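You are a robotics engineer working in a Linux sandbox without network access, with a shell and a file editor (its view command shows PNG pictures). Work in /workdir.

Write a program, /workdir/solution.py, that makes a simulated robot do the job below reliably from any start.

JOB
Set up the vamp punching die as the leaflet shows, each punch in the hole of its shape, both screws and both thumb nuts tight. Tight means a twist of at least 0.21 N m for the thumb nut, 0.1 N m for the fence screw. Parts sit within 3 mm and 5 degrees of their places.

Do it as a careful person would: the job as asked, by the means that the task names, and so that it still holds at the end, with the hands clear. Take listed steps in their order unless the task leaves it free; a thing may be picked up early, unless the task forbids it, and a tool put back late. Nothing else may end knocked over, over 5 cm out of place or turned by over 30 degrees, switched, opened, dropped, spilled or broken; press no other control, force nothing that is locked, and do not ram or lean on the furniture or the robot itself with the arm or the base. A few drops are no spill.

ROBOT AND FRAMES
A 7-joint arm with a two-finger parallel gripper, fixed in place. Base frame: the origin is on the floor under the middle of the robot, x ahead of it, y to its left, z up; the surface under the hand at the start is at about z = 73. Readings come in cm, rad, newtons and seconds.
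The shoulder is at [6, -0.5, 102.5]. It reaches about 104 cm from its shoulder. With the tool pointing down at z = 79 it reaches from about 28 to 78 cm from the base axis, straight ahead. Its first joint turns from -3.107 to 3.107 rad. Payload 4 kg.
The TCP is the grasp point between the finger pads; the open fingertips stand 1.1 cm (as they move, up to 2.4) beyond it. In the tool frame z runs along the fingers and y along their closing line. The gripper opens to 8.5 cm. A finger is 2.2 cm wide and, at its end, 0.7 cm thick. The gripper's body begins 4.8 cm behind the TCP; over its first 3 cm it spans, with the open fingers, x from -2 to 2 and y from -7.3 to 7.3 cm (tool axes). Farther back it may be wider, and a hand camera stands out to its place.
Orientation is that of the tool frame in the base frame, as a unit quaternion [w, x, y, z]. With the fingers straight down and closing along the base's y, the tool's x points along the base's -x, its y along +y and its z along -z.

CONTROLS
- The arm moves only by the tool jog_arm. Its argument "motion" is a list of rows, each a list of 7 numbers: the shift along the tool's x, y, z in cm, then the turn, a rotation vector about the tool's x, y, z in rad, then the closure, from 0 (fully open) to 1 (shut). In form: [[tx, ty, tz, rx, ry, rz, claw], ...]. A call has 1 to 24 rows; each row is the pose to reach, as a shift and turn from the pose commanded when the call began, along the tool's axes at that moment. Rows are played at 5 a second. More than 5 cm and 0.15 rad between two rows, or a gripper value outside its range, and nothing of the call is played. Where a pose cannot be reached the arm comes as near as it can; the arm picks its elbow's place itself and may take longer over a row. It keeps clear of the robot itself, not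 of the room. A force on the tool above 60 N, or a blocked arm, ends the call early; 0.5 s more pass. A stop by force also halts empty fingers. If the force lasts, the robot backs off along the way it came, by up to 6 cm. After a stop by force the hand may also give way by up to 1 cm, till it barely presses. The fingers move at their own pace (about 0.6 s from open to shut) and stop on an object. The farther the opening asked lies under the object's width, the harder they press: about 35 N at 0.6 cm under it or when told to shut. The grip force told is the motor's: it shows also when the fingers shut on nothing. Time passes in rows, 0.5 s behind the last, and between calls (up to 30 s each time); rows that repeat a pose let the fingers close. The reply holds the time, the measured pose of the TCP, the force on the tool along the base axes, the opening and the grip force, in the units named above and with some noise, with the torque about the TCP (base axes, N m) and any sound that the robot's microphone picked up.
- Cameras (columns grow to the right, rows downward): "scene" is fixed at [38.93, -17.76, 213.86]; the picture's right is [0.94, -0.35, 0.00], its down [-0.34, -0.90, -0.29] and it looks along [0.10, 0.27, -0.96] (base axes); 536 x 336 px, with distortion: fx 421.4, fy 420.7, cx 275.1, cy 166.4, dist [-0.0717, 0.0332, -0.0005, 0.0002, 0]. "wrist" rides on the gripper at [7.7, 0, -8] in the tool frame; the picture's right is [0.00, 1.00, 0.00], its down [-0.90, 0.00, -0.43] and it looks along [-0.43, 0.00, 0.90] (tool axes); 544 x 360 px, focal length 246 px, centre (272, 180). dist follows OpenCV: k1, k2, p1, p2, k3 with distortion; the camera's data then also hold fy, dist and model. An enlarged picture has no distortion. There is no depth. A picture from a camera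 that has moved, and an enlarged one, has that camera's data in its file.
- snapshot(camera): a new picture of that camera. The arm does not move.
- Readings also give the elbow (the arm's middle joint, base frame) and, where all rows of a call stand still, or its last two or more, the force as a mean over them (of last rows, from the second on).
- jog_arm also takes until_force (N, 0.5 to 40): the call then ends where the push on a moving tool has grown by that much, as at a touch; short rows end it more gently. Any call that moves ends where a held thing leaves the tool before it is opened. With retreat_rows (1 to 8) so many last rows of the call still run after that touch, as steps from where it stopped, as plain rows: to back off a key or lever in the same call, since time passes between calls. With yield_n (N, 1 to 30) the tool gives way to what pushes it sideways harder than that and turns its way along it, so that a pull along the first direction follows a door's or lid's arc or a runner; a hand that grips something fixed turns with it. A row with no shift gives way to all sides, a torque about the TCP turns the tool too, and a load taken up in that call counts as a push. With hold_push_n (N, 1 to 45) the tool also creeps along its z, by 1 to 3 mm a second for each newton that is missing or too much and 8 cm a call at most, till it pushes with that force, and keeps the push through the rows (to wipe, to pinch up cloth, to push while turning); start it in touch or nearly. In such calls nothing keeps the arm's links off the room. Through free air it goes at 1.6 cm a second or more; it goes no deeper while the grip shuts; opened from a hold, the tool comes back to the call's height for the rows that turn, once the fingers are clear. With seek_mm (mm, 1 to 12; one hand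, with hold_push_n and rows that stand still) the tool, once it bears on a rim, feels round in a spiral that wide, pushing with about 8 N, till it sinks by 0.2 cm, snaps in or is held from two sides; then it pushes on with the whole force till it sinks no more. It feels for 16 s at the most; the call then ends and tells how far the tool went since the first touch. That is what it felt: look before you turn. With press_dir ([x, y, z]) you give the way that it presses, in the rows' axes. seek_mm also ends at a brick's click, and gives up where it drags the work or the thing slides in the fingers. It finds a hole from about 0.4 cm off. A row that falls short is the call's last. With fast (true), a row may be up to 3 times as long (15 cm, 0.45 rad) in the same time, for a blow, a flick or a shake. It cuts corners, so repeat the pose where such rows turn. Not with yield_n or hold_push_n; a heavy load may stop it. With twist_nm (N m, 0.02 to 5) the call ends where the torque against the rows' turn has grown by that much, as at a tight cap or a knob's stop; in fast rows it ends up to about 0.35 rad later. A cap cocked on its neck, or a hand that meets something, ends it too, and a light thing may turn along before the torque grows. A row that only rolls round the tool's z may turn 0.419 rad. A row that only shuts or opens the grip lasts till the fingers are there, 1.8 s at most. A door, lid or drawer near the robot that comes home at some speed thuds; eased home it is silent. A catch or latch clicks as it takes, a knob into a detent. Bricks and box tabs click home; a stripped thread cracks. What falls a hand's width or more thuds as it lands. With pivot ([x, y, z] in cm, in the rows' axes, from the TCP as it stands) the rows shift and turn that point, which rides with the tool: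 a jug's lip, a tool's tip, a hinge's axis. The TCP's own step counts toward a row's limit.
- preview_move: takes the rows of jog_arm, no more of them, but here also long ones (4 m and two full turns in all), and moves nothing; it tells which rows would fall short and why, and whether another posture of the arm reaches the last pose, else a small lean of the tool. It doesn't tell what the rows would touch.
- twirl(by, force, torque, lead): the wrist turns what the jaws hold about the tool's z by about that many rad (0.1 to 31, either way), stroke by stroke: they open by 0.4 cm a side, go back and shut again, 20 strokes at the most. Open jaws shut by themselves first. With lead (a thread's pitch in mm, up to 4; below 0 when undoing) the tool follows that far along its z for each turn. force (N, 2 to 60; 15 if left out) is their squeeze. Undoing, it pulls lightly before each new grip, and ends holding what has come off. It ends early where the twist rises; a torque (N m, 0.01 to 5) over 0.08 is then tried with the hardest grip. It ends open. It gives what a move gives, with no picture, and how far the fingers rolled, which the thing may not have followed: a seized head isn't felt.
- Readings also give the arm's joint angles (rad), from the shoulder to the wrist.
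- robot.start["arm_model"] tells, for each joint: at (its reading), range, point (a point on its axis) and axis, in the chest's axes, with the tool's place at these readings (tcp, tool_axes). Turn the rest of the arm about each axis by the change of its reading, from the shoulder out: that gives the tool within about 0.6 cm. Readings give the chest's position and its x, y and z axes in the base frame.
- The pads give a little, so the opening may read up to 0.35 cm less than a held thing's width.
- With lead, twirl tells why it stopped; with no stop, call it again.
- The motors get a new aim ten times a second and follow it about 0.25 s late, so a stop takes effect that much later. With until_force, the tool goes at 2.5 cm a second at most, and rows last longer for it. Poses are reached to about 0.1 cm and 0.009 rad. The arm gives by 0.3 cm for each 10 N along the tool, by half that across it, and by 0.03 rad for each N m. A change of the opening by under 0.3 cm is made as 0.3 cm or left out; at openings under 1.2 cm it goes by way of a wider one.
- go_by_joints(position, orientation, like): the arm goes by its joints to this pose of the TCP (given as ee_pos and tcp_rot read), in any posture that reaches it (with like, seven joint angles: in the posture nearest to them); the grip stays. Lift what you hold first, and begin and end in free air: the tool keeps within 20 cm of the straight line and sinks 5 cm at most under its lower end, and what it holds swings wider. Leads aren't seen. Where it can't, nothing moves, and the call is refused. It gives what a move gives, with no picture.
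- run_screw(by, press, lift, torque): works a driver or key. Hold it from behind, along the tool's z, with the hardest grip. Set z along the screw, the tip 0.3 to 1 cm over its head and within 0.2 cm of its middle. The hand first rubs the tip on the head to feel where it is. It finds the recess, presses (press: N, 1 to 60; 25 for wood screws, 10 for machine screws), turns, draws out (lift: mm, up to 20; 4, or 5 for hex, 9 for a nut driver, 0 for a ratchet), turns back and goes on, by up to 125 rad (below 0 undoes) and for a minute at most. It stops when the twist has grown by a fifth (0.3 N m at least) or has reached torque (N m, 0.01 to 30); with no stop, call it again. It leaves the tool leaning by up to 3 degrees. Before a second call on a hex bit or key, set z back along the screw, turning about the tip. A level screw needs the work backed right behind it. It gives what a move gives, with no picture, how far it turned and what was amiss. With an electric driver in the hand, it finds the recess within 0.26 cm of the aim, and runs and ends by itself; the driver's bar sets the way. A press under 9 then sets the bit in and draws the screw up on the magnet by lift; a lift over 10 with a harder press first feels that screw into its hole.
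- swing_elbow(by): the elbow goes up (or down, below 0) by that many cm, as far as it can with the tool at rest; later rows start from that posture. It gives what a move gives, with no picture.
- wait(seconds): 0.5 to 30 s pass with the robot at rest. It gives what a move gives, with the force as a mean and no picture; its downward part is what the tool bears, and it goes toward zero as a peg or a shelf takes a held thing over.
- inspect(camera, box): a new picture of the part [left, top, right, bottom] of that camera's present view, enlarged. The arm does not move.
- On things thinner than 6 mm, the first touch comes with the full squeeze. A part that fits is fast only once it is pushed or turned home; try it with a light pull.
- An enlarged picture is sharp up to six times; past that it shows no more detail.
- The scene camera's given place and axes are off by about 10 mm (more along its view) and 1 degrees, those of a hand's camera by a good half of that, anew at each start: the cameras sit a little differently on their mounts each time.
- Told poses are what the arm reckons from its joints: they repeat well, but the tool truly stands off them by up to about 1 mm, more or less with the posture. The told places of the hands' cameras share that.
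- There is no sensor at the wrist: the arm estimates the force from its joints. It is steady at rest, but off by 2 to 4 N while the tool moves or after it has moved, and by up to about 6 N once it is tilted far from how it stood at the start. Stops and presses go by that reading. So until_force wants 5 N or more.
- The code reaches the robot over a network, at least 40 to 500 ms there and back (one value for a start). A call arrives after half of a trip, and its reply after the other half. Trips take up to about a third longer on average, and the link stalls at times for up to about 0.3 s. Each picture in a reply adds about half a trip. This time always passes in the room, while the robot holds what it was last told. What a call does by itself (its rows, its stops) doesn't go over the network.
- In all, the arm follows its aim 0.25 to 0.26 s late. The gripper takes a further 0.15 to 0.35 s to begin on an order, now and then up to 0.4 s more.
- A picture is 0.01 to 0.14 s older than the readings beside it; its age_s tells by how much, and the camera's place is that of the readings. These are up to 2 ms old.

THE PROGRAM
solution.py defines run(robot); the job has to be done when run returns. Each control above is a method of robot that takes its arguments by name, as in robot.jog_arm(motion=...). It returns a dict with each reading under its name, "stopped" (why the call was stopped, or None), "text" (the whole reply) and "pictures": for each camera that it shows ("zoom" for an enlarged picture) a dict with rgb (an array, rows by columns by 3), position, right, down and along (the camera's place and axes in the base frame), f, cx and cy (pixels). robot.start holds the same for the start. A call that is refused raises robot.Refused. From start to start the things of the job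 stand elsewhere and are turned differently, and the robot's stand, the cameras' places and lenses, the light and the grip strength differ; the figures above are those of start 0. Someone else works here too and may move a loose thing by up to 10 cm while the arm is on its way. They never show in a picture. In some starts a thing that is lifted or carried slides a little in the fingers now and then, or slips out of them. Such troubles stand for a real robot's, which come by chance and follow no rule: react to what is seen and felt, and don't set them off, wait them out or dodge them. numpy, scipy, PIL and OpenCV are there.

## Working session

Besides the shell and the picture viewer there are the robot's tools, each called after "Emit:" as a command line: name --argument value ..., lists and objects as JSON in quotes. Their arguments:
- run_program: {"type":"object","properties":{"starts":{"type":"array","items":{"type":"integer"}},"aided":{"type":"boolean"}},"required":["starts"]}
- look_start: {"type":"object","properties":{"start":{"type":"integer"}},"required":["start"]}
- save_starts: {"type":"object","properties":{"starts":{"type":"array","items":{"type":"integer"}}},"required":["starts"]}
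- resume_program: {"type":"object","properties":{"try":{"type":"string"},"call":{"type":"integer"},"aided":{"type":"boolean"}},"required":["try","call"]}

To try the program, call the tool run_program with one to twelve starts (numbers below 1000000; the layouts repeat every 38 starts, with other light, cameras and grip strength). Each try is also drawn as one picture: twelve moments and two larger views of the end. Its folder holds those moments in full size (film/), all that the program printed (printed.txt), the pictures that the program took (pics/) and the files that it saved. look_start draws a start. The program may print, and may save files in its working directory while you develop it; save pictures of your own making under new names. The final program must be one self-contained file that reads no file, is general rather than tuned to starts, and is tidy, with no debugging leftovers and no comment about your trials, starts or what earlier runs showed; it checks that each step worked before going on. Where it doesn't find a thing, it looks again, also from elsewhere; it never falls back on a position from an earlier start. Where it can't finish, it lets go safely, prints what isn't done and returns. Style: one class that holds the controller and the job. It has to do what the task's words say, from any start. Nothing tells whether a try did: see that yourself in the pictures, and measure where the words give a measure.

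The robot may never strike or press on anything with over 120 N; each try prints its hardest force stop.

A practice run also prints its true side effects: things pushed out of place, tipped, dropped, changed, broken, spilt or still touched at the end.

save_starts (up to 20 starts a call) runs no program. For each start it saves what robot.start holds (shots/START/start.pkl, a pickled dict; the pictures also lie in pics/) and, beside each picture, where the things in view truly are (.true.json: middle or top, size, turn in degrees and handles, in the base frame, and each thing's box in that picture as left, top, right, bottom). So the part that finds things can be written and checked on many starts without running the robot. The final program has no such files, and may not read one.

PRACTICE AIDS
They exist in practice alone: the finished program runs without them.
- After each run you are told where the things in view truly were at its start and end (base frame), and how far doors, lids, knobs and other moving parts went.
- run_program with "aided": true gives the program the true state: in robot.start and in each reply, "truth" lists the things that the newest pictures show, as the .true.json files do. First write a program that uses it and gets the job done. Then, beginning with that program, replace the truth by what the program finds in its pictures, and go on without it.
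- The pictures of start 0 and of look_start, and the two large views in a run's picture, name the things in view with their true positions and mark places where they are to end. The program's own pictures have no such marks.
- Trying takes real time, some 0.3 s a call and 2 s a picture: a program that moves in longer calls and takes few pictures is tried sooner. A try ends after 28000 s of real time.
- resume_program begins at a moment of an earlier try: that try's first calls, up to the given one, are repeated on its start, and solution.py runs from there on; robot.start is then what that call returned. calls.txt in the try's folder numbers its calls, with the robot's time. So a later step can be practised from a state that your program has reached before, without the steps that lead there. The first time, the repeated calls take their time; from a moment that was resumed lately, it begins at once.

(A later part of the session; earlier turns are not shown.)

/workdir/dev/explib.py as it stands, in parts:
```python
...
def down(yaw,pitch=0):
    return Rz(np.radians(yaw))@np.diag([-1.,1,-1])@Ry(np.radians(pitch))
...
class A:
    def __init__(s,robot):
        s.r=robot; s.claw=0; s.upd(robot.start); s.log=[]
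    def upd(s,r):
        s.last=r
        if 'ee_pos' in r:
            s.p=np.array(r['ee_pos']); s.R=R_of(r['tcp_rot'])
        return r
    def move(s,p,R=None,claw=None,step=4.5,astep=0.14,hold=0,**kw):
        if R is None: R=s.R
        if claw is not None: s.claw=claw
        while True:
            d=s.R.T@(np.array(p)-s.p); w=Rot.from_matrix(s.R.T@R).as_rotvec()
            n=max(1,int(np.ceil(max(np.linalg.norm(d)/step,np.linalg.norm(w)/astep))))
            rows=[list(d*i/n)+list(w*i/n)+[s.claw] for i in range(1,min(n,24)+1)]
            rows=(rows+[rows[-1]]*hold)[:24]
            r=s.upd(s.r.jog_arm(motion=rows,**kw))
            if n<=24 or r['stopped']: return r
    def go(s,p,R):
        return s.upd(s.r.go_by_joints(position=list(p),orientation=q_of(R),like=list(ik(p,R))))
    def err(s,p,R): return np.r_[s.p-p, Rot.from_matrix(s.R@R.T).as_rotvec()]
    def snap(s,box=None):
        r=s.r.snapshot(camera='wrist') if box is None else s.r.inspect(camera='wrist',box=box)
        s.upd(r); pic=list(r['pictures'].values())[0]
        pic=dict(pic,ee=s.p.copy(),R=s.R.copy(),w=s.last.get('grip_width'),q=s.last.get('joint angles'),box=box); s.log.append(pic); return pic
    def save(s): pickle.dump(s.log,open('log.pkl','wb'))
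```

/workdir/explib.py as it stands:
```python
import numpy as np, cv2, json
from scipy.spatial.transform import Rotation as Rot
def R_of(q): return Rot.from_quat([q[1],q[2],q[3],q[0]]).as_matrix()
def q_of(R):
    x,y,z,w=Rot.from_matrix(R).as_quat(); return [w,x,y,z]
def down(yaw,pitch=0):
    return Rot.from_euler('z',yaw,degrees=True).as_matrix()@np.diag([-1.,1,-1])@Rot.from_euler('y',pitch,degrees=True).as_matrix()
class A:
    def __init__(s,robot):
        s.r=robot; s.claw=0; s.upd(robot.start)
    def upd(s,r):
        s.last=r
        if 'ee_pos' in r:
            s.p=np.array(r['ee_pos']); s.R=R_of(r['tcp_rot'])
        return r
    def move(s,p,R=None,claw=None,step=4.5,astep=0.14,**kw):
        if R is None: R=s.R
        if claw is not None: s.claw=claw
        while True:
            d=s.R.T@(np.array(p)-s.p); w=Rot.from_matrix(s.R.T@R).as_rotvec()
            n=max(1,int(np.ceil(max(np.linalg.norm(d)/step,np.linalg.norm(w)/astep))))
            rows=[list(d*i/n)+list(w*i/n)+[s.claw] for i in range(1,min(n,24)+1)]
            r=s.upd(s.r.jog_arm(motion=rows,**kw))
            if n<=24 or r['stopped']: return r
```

Emit:
run_program --starts '[0]'

```text
start 0: the program crashed; ended at 37 s after 34 calls; force stops 0; side effects: none; picture: runs/007_start0/film.png
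truly, at the start (base frame, cm): nylon pad middle [42.2, 53.8, 74.4], turned 147.0 degrees; brass fence middle [56.4, 12.9, 74.4], turned 123.0 degrees; guide plate middle [38.2, 46.0, 74.4], turned -45.0 degrees; strike plate middle [31.8, 39.6, 75.1], turned -45.0 degrees; round punch middle [83.1, 16.5, 75.7], turned -89.0 degrees; round punch middle [79.1, 24.0, 75.7], turned -36.0 degrees; diamond punch middle [87.0, 1.0, 75.7], turned 150.0 degrees; diamond punch middle [51.2, 7.1, 75.7], turned -129.0 degrees; slot punch middle [41.5, 22.4, 74.5], turned -148.0 degrees; slot punch middle [87.6, 6.3, 74.5], turned -98.0 degrees; large punch middle [63.2, -0.6, 75.7], turned 4.0 degrees; rubber spring middle [70.3, 29.4, 75.1], turned 19.0 degrees; bronze bush middle [47.4, 2.4, 73.9], turned 140.0 degrees; rubber spring middle [68.3, 11.7, 75.1], turned 59.0 degrees; bronze bush middle [68.7, 0.7, 74.6], turned -70.0 degrees; thumb nut middle [67.8, 34.5, 74.7], turned 22.0 degrees
truly, at the end (base frame, cm): nylon pad middle [42.2, 53.8, 74.4], turned 147.0 degrees; brass fence middle [56.4, 12.9, 74.4], turned 123.0 degrees; guide plate middle [38.2, 46.0, 74.4], turned -45.0 degrees; strike plate middle [31.8, 39.6, 75.1], turned -45.0 degrees; diamond punch middle [87.0, 1.0, 75.7], turned 150.0 degrees; diamond punch middle [51.2, 7.1, 75.7], turned -129.0 degrees; slot punch middle [41.5, 22.4, 74.5], turned -148.0 degrees; slot punch middle [87.6, 6.3, 74.5], turned -98.0 degrees; large punch middle [63.2, -0.6, 75.7], turned 4.0 degrees; rubber spring middle [70.3, 29.4, 75.1], turned 19.0 degrees; bronze bush middle [47.4, 2.4, 73.9], turned 140.0 degrees; rubber spring middle [68.3, 11.7, 75.1], turned 59.0 degrees; bronze bush middle [68.7,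 0.7, 74.6], turned -70.0 degrees; thumb nut middle [67.8, 34.5, 74.7], turned 22.0 degrees; fence screw middle [42.0, 26.9, 74.3], turned -89.0 degrees; thumb nut middle [65.1, 4.8, 74.7], turned 30.0 degrees
[ 0.444  0.446  0.     1.57  -0.     1.126 -0.095]
time_s: 8.3
ee_pos: [47.96, 19.96, 95.99]
tcp_rot: [-0.002, 0.985, 0.174, 0.0]
force: [-0.5, 0.6, 1.3]
moment: [0.09, -0.22, 0.14]
grip_width: 8.51
finger_force: 0.0
joint angles: [0.429, 0.445, -0.012, 1.571, 0.0, 1.126, -0.091]
elbow: [22.68, 7.01, 140.5]
chest position: [0.01, 0.01, 102.48]
chest axes: [[1.0, 0.0, 0.0], [0.0, 1.0, 0.0], [0.0, 0.0, 1.0]]
[-0.04  -0.04  -0.01   0.004  0.001  0.001]
wait [-0.04  -0.04   0.01   0.004  0.001  0.001]
wait [-0.04  -0.04   0.     0.004  0.001  0.001]
fix [ 0.02   0.06   0.01  -0.006 -0.003  0.001]
fix [-0.02  -0.04  -0.01   0.006  0.001  0.001]
fix [ 0.01   0.07   0.01  -0.003  0.004  0.001]
mv [ 0.061 -0.059 -0.02  -0.004  0.001  0.001]
 wait [ 0.021 -0.039  0.02  -0.005 -0.005  0.001]
 fix [ 0.031 -0.029  0.02   0.006  0.001  0.001]
 fix [-0.039 -0.009 -0.07  -0.003  0.004  0.001]
mv [ 0.005  0.008  0.018 -0.001  0.004  0.001]
 wait [ 0.015  0.008 -0.002 -0.001  0.004  0.001]
 fix [-0.015  0.008  0.008  0.003 -0.008 -0.01 ]
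 fix [ 0.015  0.018  0.008 -0.001  0.004  0.001]
mv [-0.09   0.085  0.004 -0.002 -0.002  0.001]
 wait [-0.09   0.055  0.054 -0.001 -0.004  0.001]
 fix [ 0.01   0.005 -0.056 -0.001 -0.004  0.001]
 fix [ 0.05  -0.105 -0.026  0.003  0.005  0.001]
mv [-0.003  0.016  0.079 -0.003  0.004 -0.001]
 wait [ 0.017  0.036  0.079 -0.003  0.004  0.001]
 fix [-0.003  0.056 -0.021 -0.003  0.004  0.001]
 fix [-0.053 -0.074  0.049  0.001 -0.006 -0.001]
mv [-0.015  0.004 -0.014  0.002 -0.002  0.001]
 wait [ 0.035 -0.016 -0.024  0.004  0.001 -0.001]
 fix [ 0.025 -0.016 -0.014  0.004  0.001 -0.001]
 fix [-0.065  0.014 -0.024 -0.008 -0.003  0.007]
tiny [-0.075  0.014 -0.024 -0.008 -0.003  0.007]
tiny [ 0.025  0.084 -0.034 -0.008 -0.003  0.007]
tiny [-0.045  0.064 -0.014 -0.008 -0.003  0.007]
tiny [-0.065  0.064 -0.014 -0.008 -0.003  0.007]
tiny [ 0.025  0.024  0.006 -0.008 -0.003  0.007]
tiny [-0.005  0.034  0.006 -0.008 -0.003  0.007]
Traceback (most recent call last):
  File "solution.py", line 67, in run
    if pp is not None: a.snap(); print(a.last['joint angles'])
                                       ~~~~~~^^^^^^^^^^^^^^^^
KeyError: 'joint angles'
```

```bash
cd /workdir; cat runs/007_start0/printed.txt; ls runs/007_start0
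```

```text
[ 0.444  0.446  0.     1.57  -0.     1.126 -0.095]
time_s: 8.3
ee_pos: [47.96, 19.96, 95.99]
tcp_rot: [-0.002, 0.985, 0.174, 0.0]
force: [-0.5, 0.6, 1.3]
moment: [0.09, -0.22, 0.14]
grip_width: 8.51
finger_force: 0.0
joint angles: [0.429, 0.445, -0.012, 1.571, 0.0, 1.126, -0.091]
elbow: [22.68, 7.01, 140.5]
chest position: [0.01, 0.01, 102.48]
chest axes: [[1.0, 0.0, 0.0], [0.0, 1.0, 0.0], [0.0, 0.0, 1.0]]
[-0.04  -0.04  -0.01   0.004  0.001  0.001]
wait [-0.04  -0.04   0.01   0.004  0.001  0.001]
wait [-0.04  -0.04   0.     0.004  0.001  0.001]
fix [ 0.02   0.06   0.01  -0.006 -0.003  0.001]
fix [-0.02  -0.04  -0.01   0.006  0.001  0.001]
fix [ 0.01   0.07   0.01  -0.003  0.004  0.001]
mv [ 0.061 -0.059 -0.02  -0.004  0.001  0.001]
 wait [ 0.021 -0.039  0.02  -0.005 -0.005  0.001]
 fix [ 0.031 -0.029  0.02   0.006  0.001  0.001]
 fix [-0.039 -0.009 -0.07  -0.003  0.004  0.001]
mv [ 0.005  0.008  0.018 -0.001  0.004  0.001]
 wait [ 0.015  0.008 -0.002 -0.001  0.004  0.001]
 fix [-0.015  0.008  0.008  0.003 -0.008 -0.01 ]
 fix [ 0.015  0.018  0.008 -0.001  0.004  0.001]
mv [-0.09   0.085  0.004 -0.002 -0.002  0.001]
 wait [-0.09   0.055  0.054 -0.001 -0.004  0.001]
 fix [ 0.01   0.005 -0.056 -0.001 -0.004  0.001]
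 fix [ 0.05  -0.105 -0.026  0.003  0.005  0.001]
mv [-0.003  0.016  0.079 -0.003  0.004 -0.001]
 wait [ 0.017  0.036  0.079 -0.003  0.004  0.001]
 fix [-0.003  0.056 -0.021 -0.003  0.004  0.001]
 fix [-0.053 -0.074  0.049  0.001 -0.006 -0.001]
mv [-0.015  0.004 -0.014  0.002 -0.002  0.001]
 wait [ 0.035 -0.016 -0.024  0.004  0.001 -0.001]
 fix [ 0.025 -0.016 -0.014  0.004  0.001 -0.001]
 fix [-0.065  0.014 -0.024 -0.008 -0.003  0.007]
tiny [-0.075  0.014 -0.024 -0.008 -0.003  0.007]
tiny [ 0.025  0.084 -0.034 -0.008 -0.003  0.007]
tiny [-0.045  0.064 -0.014 -0.008 -0.003  0.007]
tiny [-0.065  0.064 -0.014 -0.008 -0.003  0.007]
tiny [ 0.025  0.024  0.006 -0.008 -0.003  0.007]
tiny [-0.005  0.034  0.006 -0.008 -0.003  0.007]
Traceback (most recent call last):
  File "solution.py", line 67, in run
    if pp is not None: a.snap(); print(a.last['joint angles'])
                                       ~~~~~~^^^^^^^^^^^^^^^^
KeyError: 'joint angles'
calls.txt
film
film.png
pics
printed.txt
solution.py
```

```bash
cd /workdir; python3 - <<'EOF'
s=open('dev/explib.py').read()
s=s.replace("""        s.r=robot; s.claw=0; s.upd(robot.start); s.log=[]""","""        s.r=robot; s.claw=0; s.upd(robot.start); s.log=[]; s.cp=s.p.copy(); s.cR=s.R.copy()""")
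s=s.replace("""        s.last=r
        if 'ee_pos' in r:
""","""        if 'ee_pos' in r:
            s.last=r
""")
s=s.replace("""        if R is None: R=s.R
""","""        if R is None: R=s.cR
""")
s=s.replace("d=s.R.T@(np.array(p)-s.p); w=Rot.from_matrix(s.R.T@R).as_rotvec()","d=s.cR.T@(np.array(p)-s.cp); w=Rot.from_matrix(s.cR.T@R).as_rotvec()")
s=s.replace("""            if n<=24 or r['stopped']: return r
""","""            if r['stopped'] or 'out of reach' in r['text']: s.cp=s.p.copy(); s.cR=s.R.copy(); return r
            s.cp=s.cp+s.cR@rows[-1][:3]; s.cR=s.cR@Rot.from_rotvec(rows[-1][3:6]).as_matrix()
            if n<=24: return r
""")
s=s.replace("""    def go(s,p,R):
""","""    def go(s,p,R):
        s.cp=np.array(p,float); s.cR=R.copy()
""")
open('dev/explib.py','w').write(s)
EOF
cat dev/explib.py > solution.py; cat >> solution.py <<'EOF'
def run(robot):
    a=A(robot)
    p=np.array([48,20,96.]);R=down(200)
    r=a.go(p,R); print(a.err(p,R))
    rng=np.random.default_rng(0)
    for k in range(6):
        p2=p+rng.normal(size=3)*[5,5,1]
        a.move(p2,R); print('mv',a.err(p2,R))
        a.move(p2,R,hold=4); print(' hold',a.err(p2,R))
        a.move(p2-[0,0,2],R,step=0.3); print(' slowdown',a.err(p2-[0,0,2],R))
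    for yaw,pit,pp in [(200,0,p),(140,0,p),(80,0,p),(200,0,None),(260,0,p),(320,0,p),(200,0,None),(200,-20,p+[4,0,-2]),(200,25,p+[-6,0,-4]),(140,20,p+[0,3,-6])]:
        a.move(p if pp is None else pp,down(yaw,pit),hold=2)
        if pp is not None: a.snap(); print(a.last['joint angles'],a.err(pp,down(yaw,pit)))
    a.move(p,R)
    for c in (0.25,0.5,0.75,0.9,1):
        r=a.move(p,R,claw=c,hold=4); print(c,r['grip_width'],r['finger_force'],r['time_s']); a.snap()
    a.snap([227,210,317,270])
    print(robot.snapshot(camera='wrist'))
    a.save()
EOF
```

```text
(no output)
```

Emit:
run_program --starts '[0]'

```text
start 0: the program ran to its end; ended at 76 s after 50 calls; force stops 0; side effects: none; picture: runs/008_start0/film.png
truly, at the start (base frame, cm): nylon pad middle [42.2, 53.8, 74.4], turned 147.0 degrees; brass fence middle [56.4, 12.9, 74.4], turned 123.0 degrees; guide plate middle [38.2, 46.0, 74.4], turned -45.0 degrees; strike plate middle [31.8, 39.6, 75.1], turned -45.0 degrees; round punch middle [83.1, 16.5, 75.7], turned -89.0 degrees; round punch middle [79.1, 24.0, 75.7], turned -36.0 degrees; diamond punch middle [87.0, 1.0, 75.7], turned 150.0 degrees; diamond punch middle [51.2, 7.1, 75.7], turned -129.0 degrees; slot punch middle [41.5, 22.4, 74.5], turned -148.0 degrees; slot punch middle [87.6, 6.3, 74.5], turned -98.0 degrees; large punch middle [63.2, -0.6, 75.7], turned 4.0 degrees; rubber spring middle [70.3, 29.4, 75.1], turned 19.0 degrees; bronze bush middle [47.4, 2.4, 73.9], turned 140.0 degrees; rubber spring middle [68.3, 11.7, 75.1], turned 59.0 degrees; bronze bush middle [68.7, 0.7, 74.6], turned -70.0 degrees; thumb nut middle [67.8, 34.5, 74.7], turned 22.0 degrees
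truly, at the end (base frame, cm): nylon pad middle [42.2, 53.8, 74.4], turned 147.0 degrees; brass fence middle [56.4, 12.9, 74.4], turned 123.0 degrees; guide plate middle [38.2, 46.0, 74.4], turned -45.0 degrees; strike plate middle [31.8, 39.6, 75.1], turned -45.0 degrees; diamond punch middle [87.0, 1.0, 75.7], turned 150.0 degrees; diamond punch middle [51.2, 7.1, 75.7], turned -129.0 degrees; slot punch middle [41.5, 22.4, 74.5], turned -148.0 degrees; slot punch middle [87.6, 6.3, 74.5], turned -98.0 degrees; large punch middle [63.2, -0.6, 75.7], turned 4.0 degrees; rubber spring middle [70.3, 29.4, 75.1], turned 19.0 degrees; bronze bush middle [47.4, 2.4, 73.9], turned 140.0 degrees; rubber spring middle [68.3, 11.7, 75.1], turned 59.0 degrees; bronze bush middle [68.7, 0.7, 74.6], turned -70.0 degrees; thumb nut middle [67.8, 34.5, 74.7], turned 22.0 degrees; fence screw middle [42.0, 26.9, 74.3], turned -89.0 degrees; thumb nut middle [65.1, 4.8, 74.7], turned 30.0 degrees
  0.001]
mv [-0.095  0.024 -0.024 -0.002 -0.     0.001]
 hold [-0.005  0.004 -0.014 -0.     0.002  0.001]
 slowdown [ 0.045  0.014 -0.014 -0.     0.002  0.001]
mv [ 0.011 -0.009 -0.014 -0.001  0.004  0.001]
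 hold [ 0.001  0.001 -0.024 -0.     0.002  0.001]
 slowdown [ 0.031 -0.019 -0.044 -0.     0.002  0.001]
[0.422, 0.449, -0.028, 1.566, 0.014, 1.131, -0.105] [-0.01  -0.01   0.01  -0.     0.002  0.001]
[0.579, 0.447, 0.208, 1.574, -0.099, 1.133, -1.044] [ 0.    -0.04  -0.03   0.001  0.002  0.004]
[0.764, 0.466, 0.482, 1.583, -0.23, 1.15, -1.979] [-0.03   0.03   0.01   0.     0.    -0.002]
[0.262, 0.461, -0.269, 1.566, 0.131, 1.129, 0.838] [-0.02   0.03   0.02   0.001 -0.004  0.002]
[0.101, 0.504, -0.525, 1.555, 0.271, 1.155, 1.763] [ 0.    -0.01  -0.01  -0.002  0.001  0.002]
[0.4, 0.805, 0.005, 1.04, -0.021, 1.641, -0.045] [-0.02  -0.01  -0.02   0.002 -0.002 -0.002]
[0.661, 0.185, 0.101, 2.244, 0.248, 0.297, -0.442] [-0.01  -0.02  -0.01   0.001  0.003 -0.001]
[1.098, 0.555, 0.562, 1.759, 0.073, 0.806, -1.365] [-0.03   0.02   0.04   0.001 -0.004  0.003]
0.25 6.4 0.1 66.9
0.5 4.2 0.1 69.0
0.75 2.11 0.1 71.1
0.9 0.84 0.0 73.2
1 0.0 28.2 75.2
{'stopped': None, 'text': 'taken', 'taken': '', 'pictures': {'wrist': {'position': array([ 55.24,  22.71, 103.9 ]), 'right': array([ 0.342, -0.94 ,  0.001]), 'down': array([-0.847, -0.308,  0.433]), 'along': array([-0.406, -0.149, -0.901]), 'f': 245.7, 'cx': 272.0, 'cy': 180.0, 'age_s': 0.027, 'rgb': array([[[ 53,  44,  28],
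        [ 53,  47,  29],
        [ 55,  47,  30],
        ...,
        [125, 106,  85],
        [125, 105,  84],
        [127, 107,  85]],

       [[ 53,  45,  30],
        [ 56,  48,  32],
        [ 54,  47,  31],
        ...,
        [129, 108,  87],
        [129, 109,  87],
        [128, 108,  86]],

       [[ 55,  47,  31],
        [ 57,  49,  33],
        [ 55,  47,  31],
        ...,
        [127, 108,  87],
        [129, 110,  88],
        [131, 109,  87]],

       ...,

       [[ 89, 110, 167],
        [ 23,  39,  85],
        [  0,   9,  48],
        ...,
        [ 61,  53,  34],
        [ 62,  54,  35],
        [ 61,  52,  35]],

       [[ 27,  42,  90],
        [  5,  18,  59],
        [ 41,  56,  95],
        ...,
        [ 57,  50,  31],
        [ 59,  52,  33],
        [ 62,  53,  35]],

       [[ 67,  78, 121],
        [ 45,  57,  98],
        [ 88, 104, 146],
        ...,
        [ 55,  48,  31],
        [ 58,  49,  32],
        [ 61,  52,  35]]], shape=(360, 544, 3), dtype=uint8)}}}
```

```bash
cd /workdir; head -32 runs/008_start0/printed.txt; ls runs/008_start0 . 
```

```text
[-0.04  -0.04  -0.01   0.004  0.001  0.001]
mv [0.041 0.041 0.01  0.004 0.001 0.001]
 hold [ 0.021  0.041 -0.01   0.004  0.001  0.001]
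 slowdown [ 0.021 -0.009 -0.07   0.004  0.003  0.001]
mv [-0.035 -0.052  0.048  0.002  0.     0.001]
 hold [-0.035 -0.042 -0.002 -0.     0.002  0.001]
 slowdown [-0.015 -0.002 -0.032 -0.001  0.004  0.001]
mv [ 0.02   0.075 -0.046 -0.003  0.004  0.001]
 hold [-0.02   0.025 -0.016 -0.     0.002  0.001]
 slowdown [-0.02  -0.035 -0.026 -0.001  0.004  0.001]
mv [-0.073  0.006  0.049  0.     0.     0.001]
 hold [-0.033  0.036  0.019 -0.     0.002  0.001]
 slowdown [-0.033 -0.054  0.019 -0.001  0.004  0.001]
mv [-0.095  0.024 -0.024 -0.002 -0.     0.001]
 hold [-0.005  0.004 -0.014 -0.     0.002  0.001]
 slowdown [ 0.045  0.014 -0.014 -0.     0.002  0.001]
mv [ 0.011 -0.009 -0.014 -0.001  0.004  0.001]
 hold [ 0.001  0.001 -0.024 -0.     0.002  0.001]
 slowdown [ 0.031 -0.019 -0.044 -0.     0.002  0.001]
[0.422, 0.449, -0.028, 1.566, 0.014, 1.131, -0.105] [-0.01  -0.01   0.01  -0.     0.002  0.001]
[0.579, 0.447, 0.208, 1.574, -0.099, 1.133, -1.044] [ 0.    -0.04  -0.03   0.001  0.002  0.004]
[0.764, 0.466, 0.482, 1.583, -0.23, 1.15, -1.979] [-0.03   0.03   0.01   0.     0.    -0.002]
[0.262, 0.461, -0.269, 1.566, 0.131, 1.129, 0.838] [-0.02   0.03   0.02   0.001 -0.004  0.002]
[0.101, 0.504, -0.525, 1.555, 0.271, 1.155, 1.763] [ 0.    -0.01  -0.01  -0.002  0.001  0.002]
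[0.4, 0.805, 0.005, 1.04, -0.021, 1.641, -0.045] [-0.02  -0.01  -0.02   0.002 -0.002 -0.002]
[0.661, 0.185, 0.101, 2.244, 0.248, 0.297, -0.442] [-0.01  -0.02  -0.01   0.001  0.003 -0.001]
[1.098, 0.555, 0.562, 1.759, 0.073, 0.806, -1.365] [-0.03   0.02   0.04   0.001 -0.004  0.003]
0.25 6.4 0.1 66.9
0.5 4.2 0.1 69.0
0.75 2.11 0.1 71.1
0.9 0.84 0.0 73.2
1 0.0 28.2 75.2
.:
dev
explib.py
m0.png
m1.png
pics
runs
shots
solution.py
start0

runs/008_start0:
calls.txt
film
film.png
log.pkl
pics
printed.txt
solution.py
```

```bash
cd /workdir; cat > dev/cal.py <<'EOF'
import sys,pickle,numpy as np,cv2
from scipy.optimize import least_squares
from scipy.spatial.transform import Rotation as Rot
np.set_printoptions(precision=4,suppress=True,linewidth=160)
def axes(p):
    U,_,Vt=np.linalg.svd(np.c_[p['right'],p['down'],p['along']]); return U@Vt
def calib(L,verbose=True,fitf=False):
    sift=cv2.SIFT_create(contrastThreshold=0.015)
    F=[]
    for p in L:
        g=cv2.cvtColor(p['rgb'],cv2.COLOR_RGB2GRAY)
        g=cv2.createCLAHE(3,(6,6)).apply(g)
        k,d=sift.detectAndCompute(g,None); F.append((np.array([x.pt for x in k]),d))
    def rays(p,uv,x):
        A=axes(p); f=p['f']*(1+x[6])
        d=np.c_[(uv[:,0]-p['cx']+0.5-x[7])/f,(uv[:,1]-p['cy']+0.5-x[8])/f,np.ones(len(uv))]
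        return p['position']+A@x[:3],d@(A@Rot.from_rotvec(x[3:6]).as_matrix()).T
    def plane(p,uv,x,z):
        o,d=rays(p,uv,x); return o+d*((z-o[2])/d[:,2])[:,None]
    M=[];x0=np.zeros(9)
    for i in range(len(L)):
        for j in range(i):
            m=[a for a,b in cv2.BFMatcher().knnMatch(F[i][1],F[j][1],k=2) if a.distance<0.8*b.distance]
            a=F[i][0][[k.queryIdx for k in m]];b=F[j][0][[k.trainIdx for k in m]]
            ok=np.linalg.norm(plane(L[i],a,x0,74)-plane(L[j],b,x0,74),axis=1)<3
            if ok.sum()>5: M.append((i,j,a[ok],b[ok]))
    def res(x):
        x=np.r_[x[:6],x[6:9]*fitf,x[9]]
        return np.concatenate([(plane(L[i],a,x,x[9])-plane(L[j],b,x,x[9]))[:,:2].ravel() for i,j,a,b in M])
    x=np.r_[x0,74]
    for s in (0.5,0.1,0.04):
        r=least_squares(res,x,loss='cauchy',f_scale=s,x_scale=[1,1,1,.03,.03,.03,.01,3,3,1]); x=r.x
    e=np.linalg.norm(res(x).reshape(-1,2),axis=1)
    if verbose: print(x,len(e),np.mean(e<0.15),np.median(e[e<0.3]))
    return x
if __name__=='__main__':
    L=pickle.load(open(sys.argv[1],'rb'))[:8]
    calib(L);calib(L,fitf=True)
    for sub in ([0,1,2,3,4],[0,2,4,5,6],[1,3,5,6,7],[0,2,4,6],[0,5,6]): calib([L[i] for i in sub])
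    for p in L: print(p['R'].T@(p['position']-p['ee']), (p['R'].T@axes(p))[:,2])
EOF
python3 dev/cal.py runs/008_start0/log.pkl
python3 -c "
import pickle,cv2,numpy as np
L=pickle.load(open('runs/008_start0/log.pkl','rb'))
ims=[L[i]['rgb'][:,:,::-1] for i in (0,2,6,9,11,13)]
cv2.imwrite(f'm1.png',np.vstack([np.hstack(ims[r*3:r*3+3]) for r in range(2)]))
print({k:v for k,v in L[13].items() if k!='rgb'})
"
```

```text
[ 0.0448 -0.2386 -0.7056 -0.0025  0.0068  0.0095 -1.7952  0.      0.     73.9668] 3088 0.5291450777202072 0.061005961495147885
[ 0.0551 -0.1922 -1.0598 -0.0057  0.0073  0.0074  0.0155  0.1328  1.2644 74.0193] 3088 0.5307642487046632 0.06369940748359375
[ 0.0676  3.2764 11.1127  0.6615 -0.2158  0.9763  1.0479 -0.      0.     95.3266] 1138 1.0 0.019714283574839026
[-0.0313 -0.2768 -0.0801 -0.0028  0.0122 -0.0058 -0.0223  0.      0.     74.2805] 946 0.5158562367864693 0.0627277190283897
[ 0.035  -0.2111 -0.6696 -0.0013  0.0071  0.01    0.0109  0.      0.     73.9838] 1021 0.5132223310479922 0.0611274675408804
[-0.0198 -0.2319  0.0219 -0.0007  0.0123 -0.0082  0.0002 -0.      0.     74.2615] 647 0.5162287480680062 0.06372661306555276
[-39.1135  -0.0111   0.1467   0.0091   0.012   -0.0109   0.0057   0.       0.      74.4892] 313 0.5111821086261981 0.06627929635722511
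[ 7.7463 -0.0674 -7.9252] [-0.4306 -0.0006  0.9025]
[ 7.7314 -0.0667 -7.9346] [-0.4309 -0.0006  0.9024]
[ 7.746 -0.085 -7.95 ] [-0.4308  0.0002  0.9025]
[ 7.724  -0.0548 -7.9466] [-0.4302 -0.0018  0.9027]
[ 7.7651 -0.0567 -7.9252] [-0.4311  0.      0.9023]
[ 7.7282 -0.0749 -7.9385] [-0.4294  0.0001  0.9031]
[ 7.7225 -0.0671 -7.9383] [-0.43   -0.0003  0.9028]
[ 7.7381 -0.0591 -7.9202] [-0.4322  0.0001  0.9018]
{'position': array([ 55.24,  22.71, 103.9 ]), 'right': array([ 3.422e-01, -9.396e-01,  7.000e-04]), 'down': array([-0.8471, -0.3083,  0.4328]), 'along': array([-0.4064, -0.1488, -0.9015]), 'f': 1474.0, 'cx': 272.0, 'cy': -180.0, 'age_s': 0.05, 'ee': array([47.99, 19.98, 96.01]), 'R': array([[ 0.93947644,  0.34260967, -0.00162118],
       [ 0.34260567, -0.93947644, -0.00231683],
       [-0.00231683,  0.00162118, -0.999996  ]]), 'w': 0.0, 'q': [0.531, 0.445, 0.131, 1.571, -0.061, 1.133, -0.035], 'box': [227, 210, 317, 270]}
```

View /workdir/m1.png

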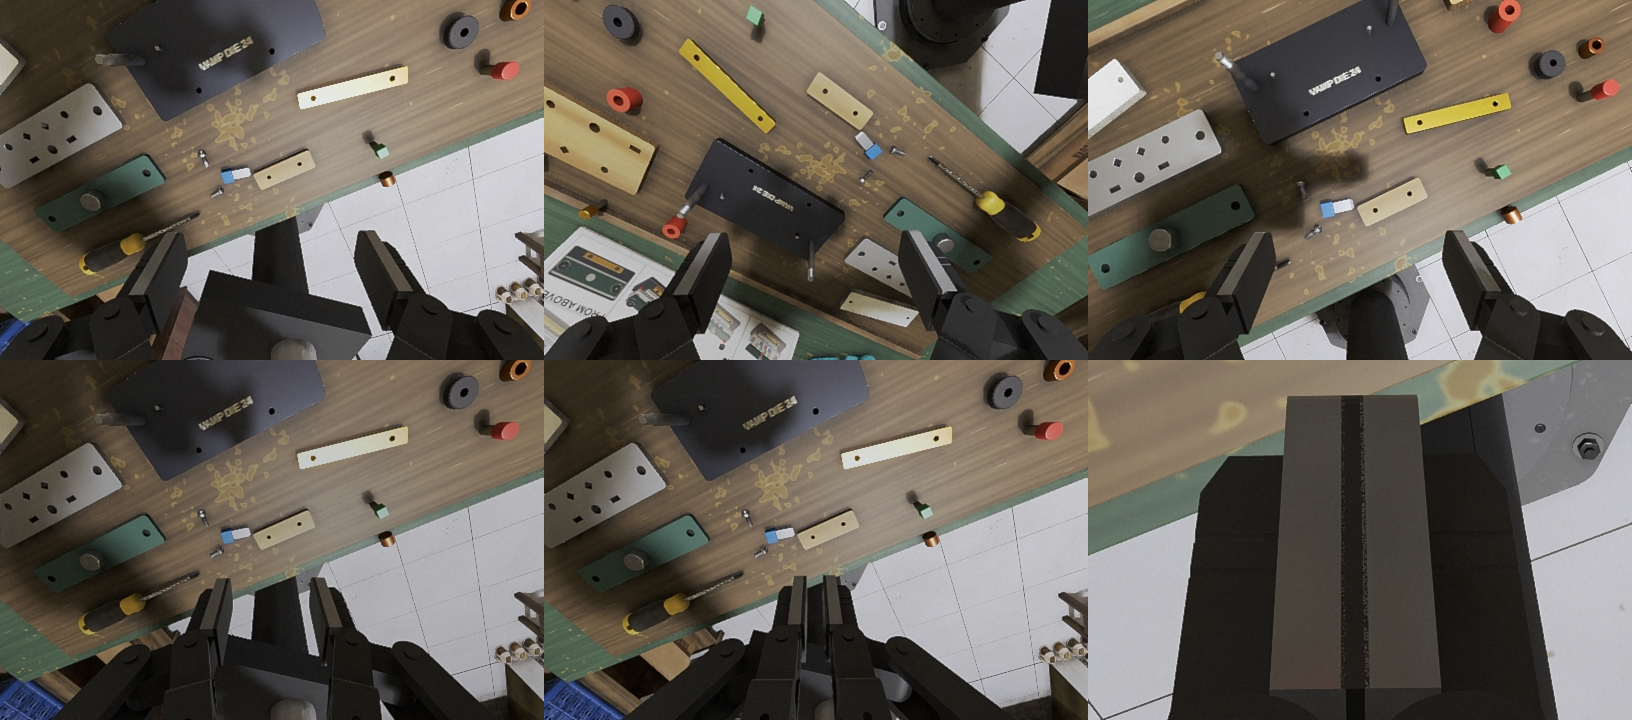

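```bash
cd /workdir; cat >> dev/explib.py <<'EOF'
def camaxes(p):
    U,_,Vt=np.linalg.svd(np.c_[p['right'],p['down'],p['along']]); return U@Vt
CAM=np.array([7.73,-0.07,-7.94]); CAX=np.c_[[0,1,0],[-0.9026,0,-0.4305],[-0.4305,0,0.9026]]
def lookat(a,t,yaw,pitch,dist):
    R=down(yaw,pitch); cam=np.array(t)-dist*(R@CAX[:,2])
    return a.move(cam-R@CAM,R,hold=3)
def zoomat(a,t,z):
    c=CAX.T@(a.R.T@(np.array(t)-a.p)-CAM); u=272+245.7*c[0]/c[2]; v=180+245.7*c[1]/c[2]
    w,h=272/z,180/z; u=np.clip(u,w,544-w); v=np.clip(v,h,360-h)
    return a.snap([float(u-w),float(v-h),float(u+w),float(v+h)])
EOF
cat dev/explib.py > solution.py; cat >> solution.py <<'EOF'
def run(robot):
    a=A(robot)
    a.go([48,20,100.],down(225))
    u=np.array([1,-1,0])/2**.5; v=np.array([1,1,0])/2**.5
    def shots(t,lst,yaw=225,pitch=25.5,dist=21):
        t=np.array(t); lookat(a,t,yaw,pitch,dist)
        for du,dv,z in lst: zoomat(a,t+du*u+dv*v,z)
    shots([56.2,28.6,75.2],[(0,0,1.8),(-7,1.5,5),(7,1.5,5),(-4.5,-4,5),(4.5,-4,5)],dist=24)   #0-4
    shots([42.2,53.8,74.9],[(0,0,2.2)])  #5
    shots([38.2,46,74.9],[(0,0,1.8),(-7,0,6),(-3,0,6),(2,0,6)])   #6-9
    shots([31.8,39.6,74.7],[(0,0,1.8)])   #10
    shots([41.5,22.4,74.5],[(0,0,6),(-2.8,3.5,6),(-4,-1.5,6),(6,-1.5,4)],dist=17)  #11-14
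    shots([56.4,12.9,74.9],[(0,0,2.5)]) #15
    shots([65.1,4.8,75.5],[(0,0,6),(5.4,-0.4,6),(-2.6,7.1,6),(2.5,-5.2,6)],dist=18)  #16-19
    shots([76,14,76],[(0,0,1.8)],dist=22)  #20
    a.move([48,20,100],down(225))
    shots([56.2,28.6,78],[(0,0,1.6),(-8.3,1.5,4),(8.3,1.5,4)],pitch=65,dist=24)  #21-23
    shots([65,4,75.5],[(2.5,-3.5,5),(0,0.5,5),(5.4,-0.4,5),(-12,-7.5,5),(3.6,21,6)],pitch=70,dist=20)  #24-28
    print(a.last['text'])
    a.move([48,20,95],down(225))
    robot.snapshot(camera='scene')
    a.save()
EOF
```

```text
(no output)
```

Emit:
run_program --starts '[0]'

```text
start 0: the program ran to its end; ended at 37 s after 43 calls; force stops 0; side effects: none; picture: runs/009_start0/film.png
truly, at the start (base frame, cm): nylon pad middle [42.2, 53.8, 74.4], turned 147.0 degrees; brass fence middle [56.4, 12.9, 74.4], turned 123.0 degrees; guide plate middle [38.2, 46.0, 74.4], turned -45.0 degrees; strike plate middle [31.8, 39.6, 75.1], turned -45.0 degrees; round punch middle [83.1, 16.5, 75.7], turned -89.0 degrees; round punch middle [79.1, 24.0, 75.7], turned -36.0 degrees; diamond punch middle [87.0, 1.0, 75.7], turned 150.0 degrees; diamond punch middle [51.2, 7.1, 75.7], turned -129.0 degrees; slot punch middle [41.5, 22.4, 74.5], turned -148.0 degrees; slot punch middle [87.6, 6.3, 74.5], turned -98.0 degrees; large punch middle [63.2, -0.6, 75.7], turned 4.0 degrees; rubber spring middle [70.3, 29.4, 75.1], turned 19.0 degrees; bronze bush middle [47.4, 2.4, 73.9], turned 140.0 degrees; rubber spring middle [68.3, 11.7, 75.1], turned 59.0 degrees; bronze bush middle [68.7, 0.7, 74.6], turned -70.0 degrees; thumb nut middle [67.8, 34.5, 74.7], turned 22.0 degrees
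truly, at the end (base frame, cm): nylon pad middle [42.2, 53.8, 74.4], turned 147.0 degrees; brass fence middle [56.4, 12.9, 74.4], turned 123.0 degrees; guide plate middle [38.2, 46.0, 74.4], turned -45.0 degrees; strike plate middle [31.8, 39.6, 75.1], turned -45.0 degrees; round punch middle [83.1, 16.5, 75.7], turned -89.0 degrees; diamond punch middle [87.0, 1.0, 75.7], turned 150.0 degrees; diamond punch middle [51.2, 7.1, 75.7], turned -129.0 degrees; slot punch middle [41.5, 22.4, 74.5], turned -148.0 degrees; slot punch middle [87.6, 6.3, 74.5], turned -98.0 degrees; large punch middle [63.2, -0.6, 75.7], turned 4.0 degrees; rubber spring middle [70.3, 29.4, 75.1], turned 19.0 degrees; bronze bush middle [47.4, 2.4, 73.9], turned 140.0 degrees; rubber spring middle [68.3, 11.7, 75.1], turned 59.0 degrees; bronze bush middle [68.7, 0.7, 74.6], turned -70.0 degrees; thumb nut middle [67.8, 34.5, 74.7], turned 22.0 degrees; fence screw middle [42.0, 26.9, 74.3], turned -89.0 degrees
time_s: 33.5
ee_pos: [58.45, -2.56, 79.67]
tcp_rot: [-0.221, 0.759, 0.309, 0.529]
force: [-1.6, 0.7, -0.7]
mean force: [-1.69, 0.67, -0.27]
moment: [0.3, -0.45, -0.12]
grip_width: 8.51
finger_force: 0.1
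joint angles: [-1.374, 1.695, -1.229, 1.958, 0.838, 0.159, 1.018]
elbow: [13.31, -41.2, 97.9]
joints allow a turn about the tool's z of: [6.109, -2.443]
chest position: [0.01, 0.01, 102.48]
chest axes: [[1.0, 0.0, 0.0], [0.0, 1.0, 0.0], [0.0, 0.0, 1.0]]
```

```bash
cd /workdir; cat > dev/mont.py <<'EOF'
import sys,pickle,cv2,numpy as np
def mont(ims,cols=3,out='/workdir/m0.png',size=None):
    ims=[cv2.resize(i,size or ims[0].shape[1::-1]) for i in ims]
    while len(ims)%cols: ims.append(ims[0]*0)
    cv2.imwrite(out,np.vstack([np.hstack(ims[r:r+cols]) for r in range(0,len(ims),cols)]))
if __name__=='__main__':
    L=pickle.load(open(sys.argv[1],'rb'))
    idx=eval(sys.argv[2]); ims=[]
    for i in idx:
        im=np.ascontiguousarray(L[i]['rgb'][:,:,::-1]); cv2.putText(im,str(i),(5,20),0,0.7,(255,0,255),2); ims.append(im)
    mont(ims,3,sys.argv[3] if len(sys.argv)>3 else '/workdir/m0.png')
EOF
python3 dev/mont.py runs/009_start0/log.pkl "[0,1,2,6,7,8,11,12,14,16,17,18]"; python3 dev/mont.py runs/009_start0/log.pkl "[20,21,22,23,24,25,26,27,28]" m1.png
```

```text
(no output)
```

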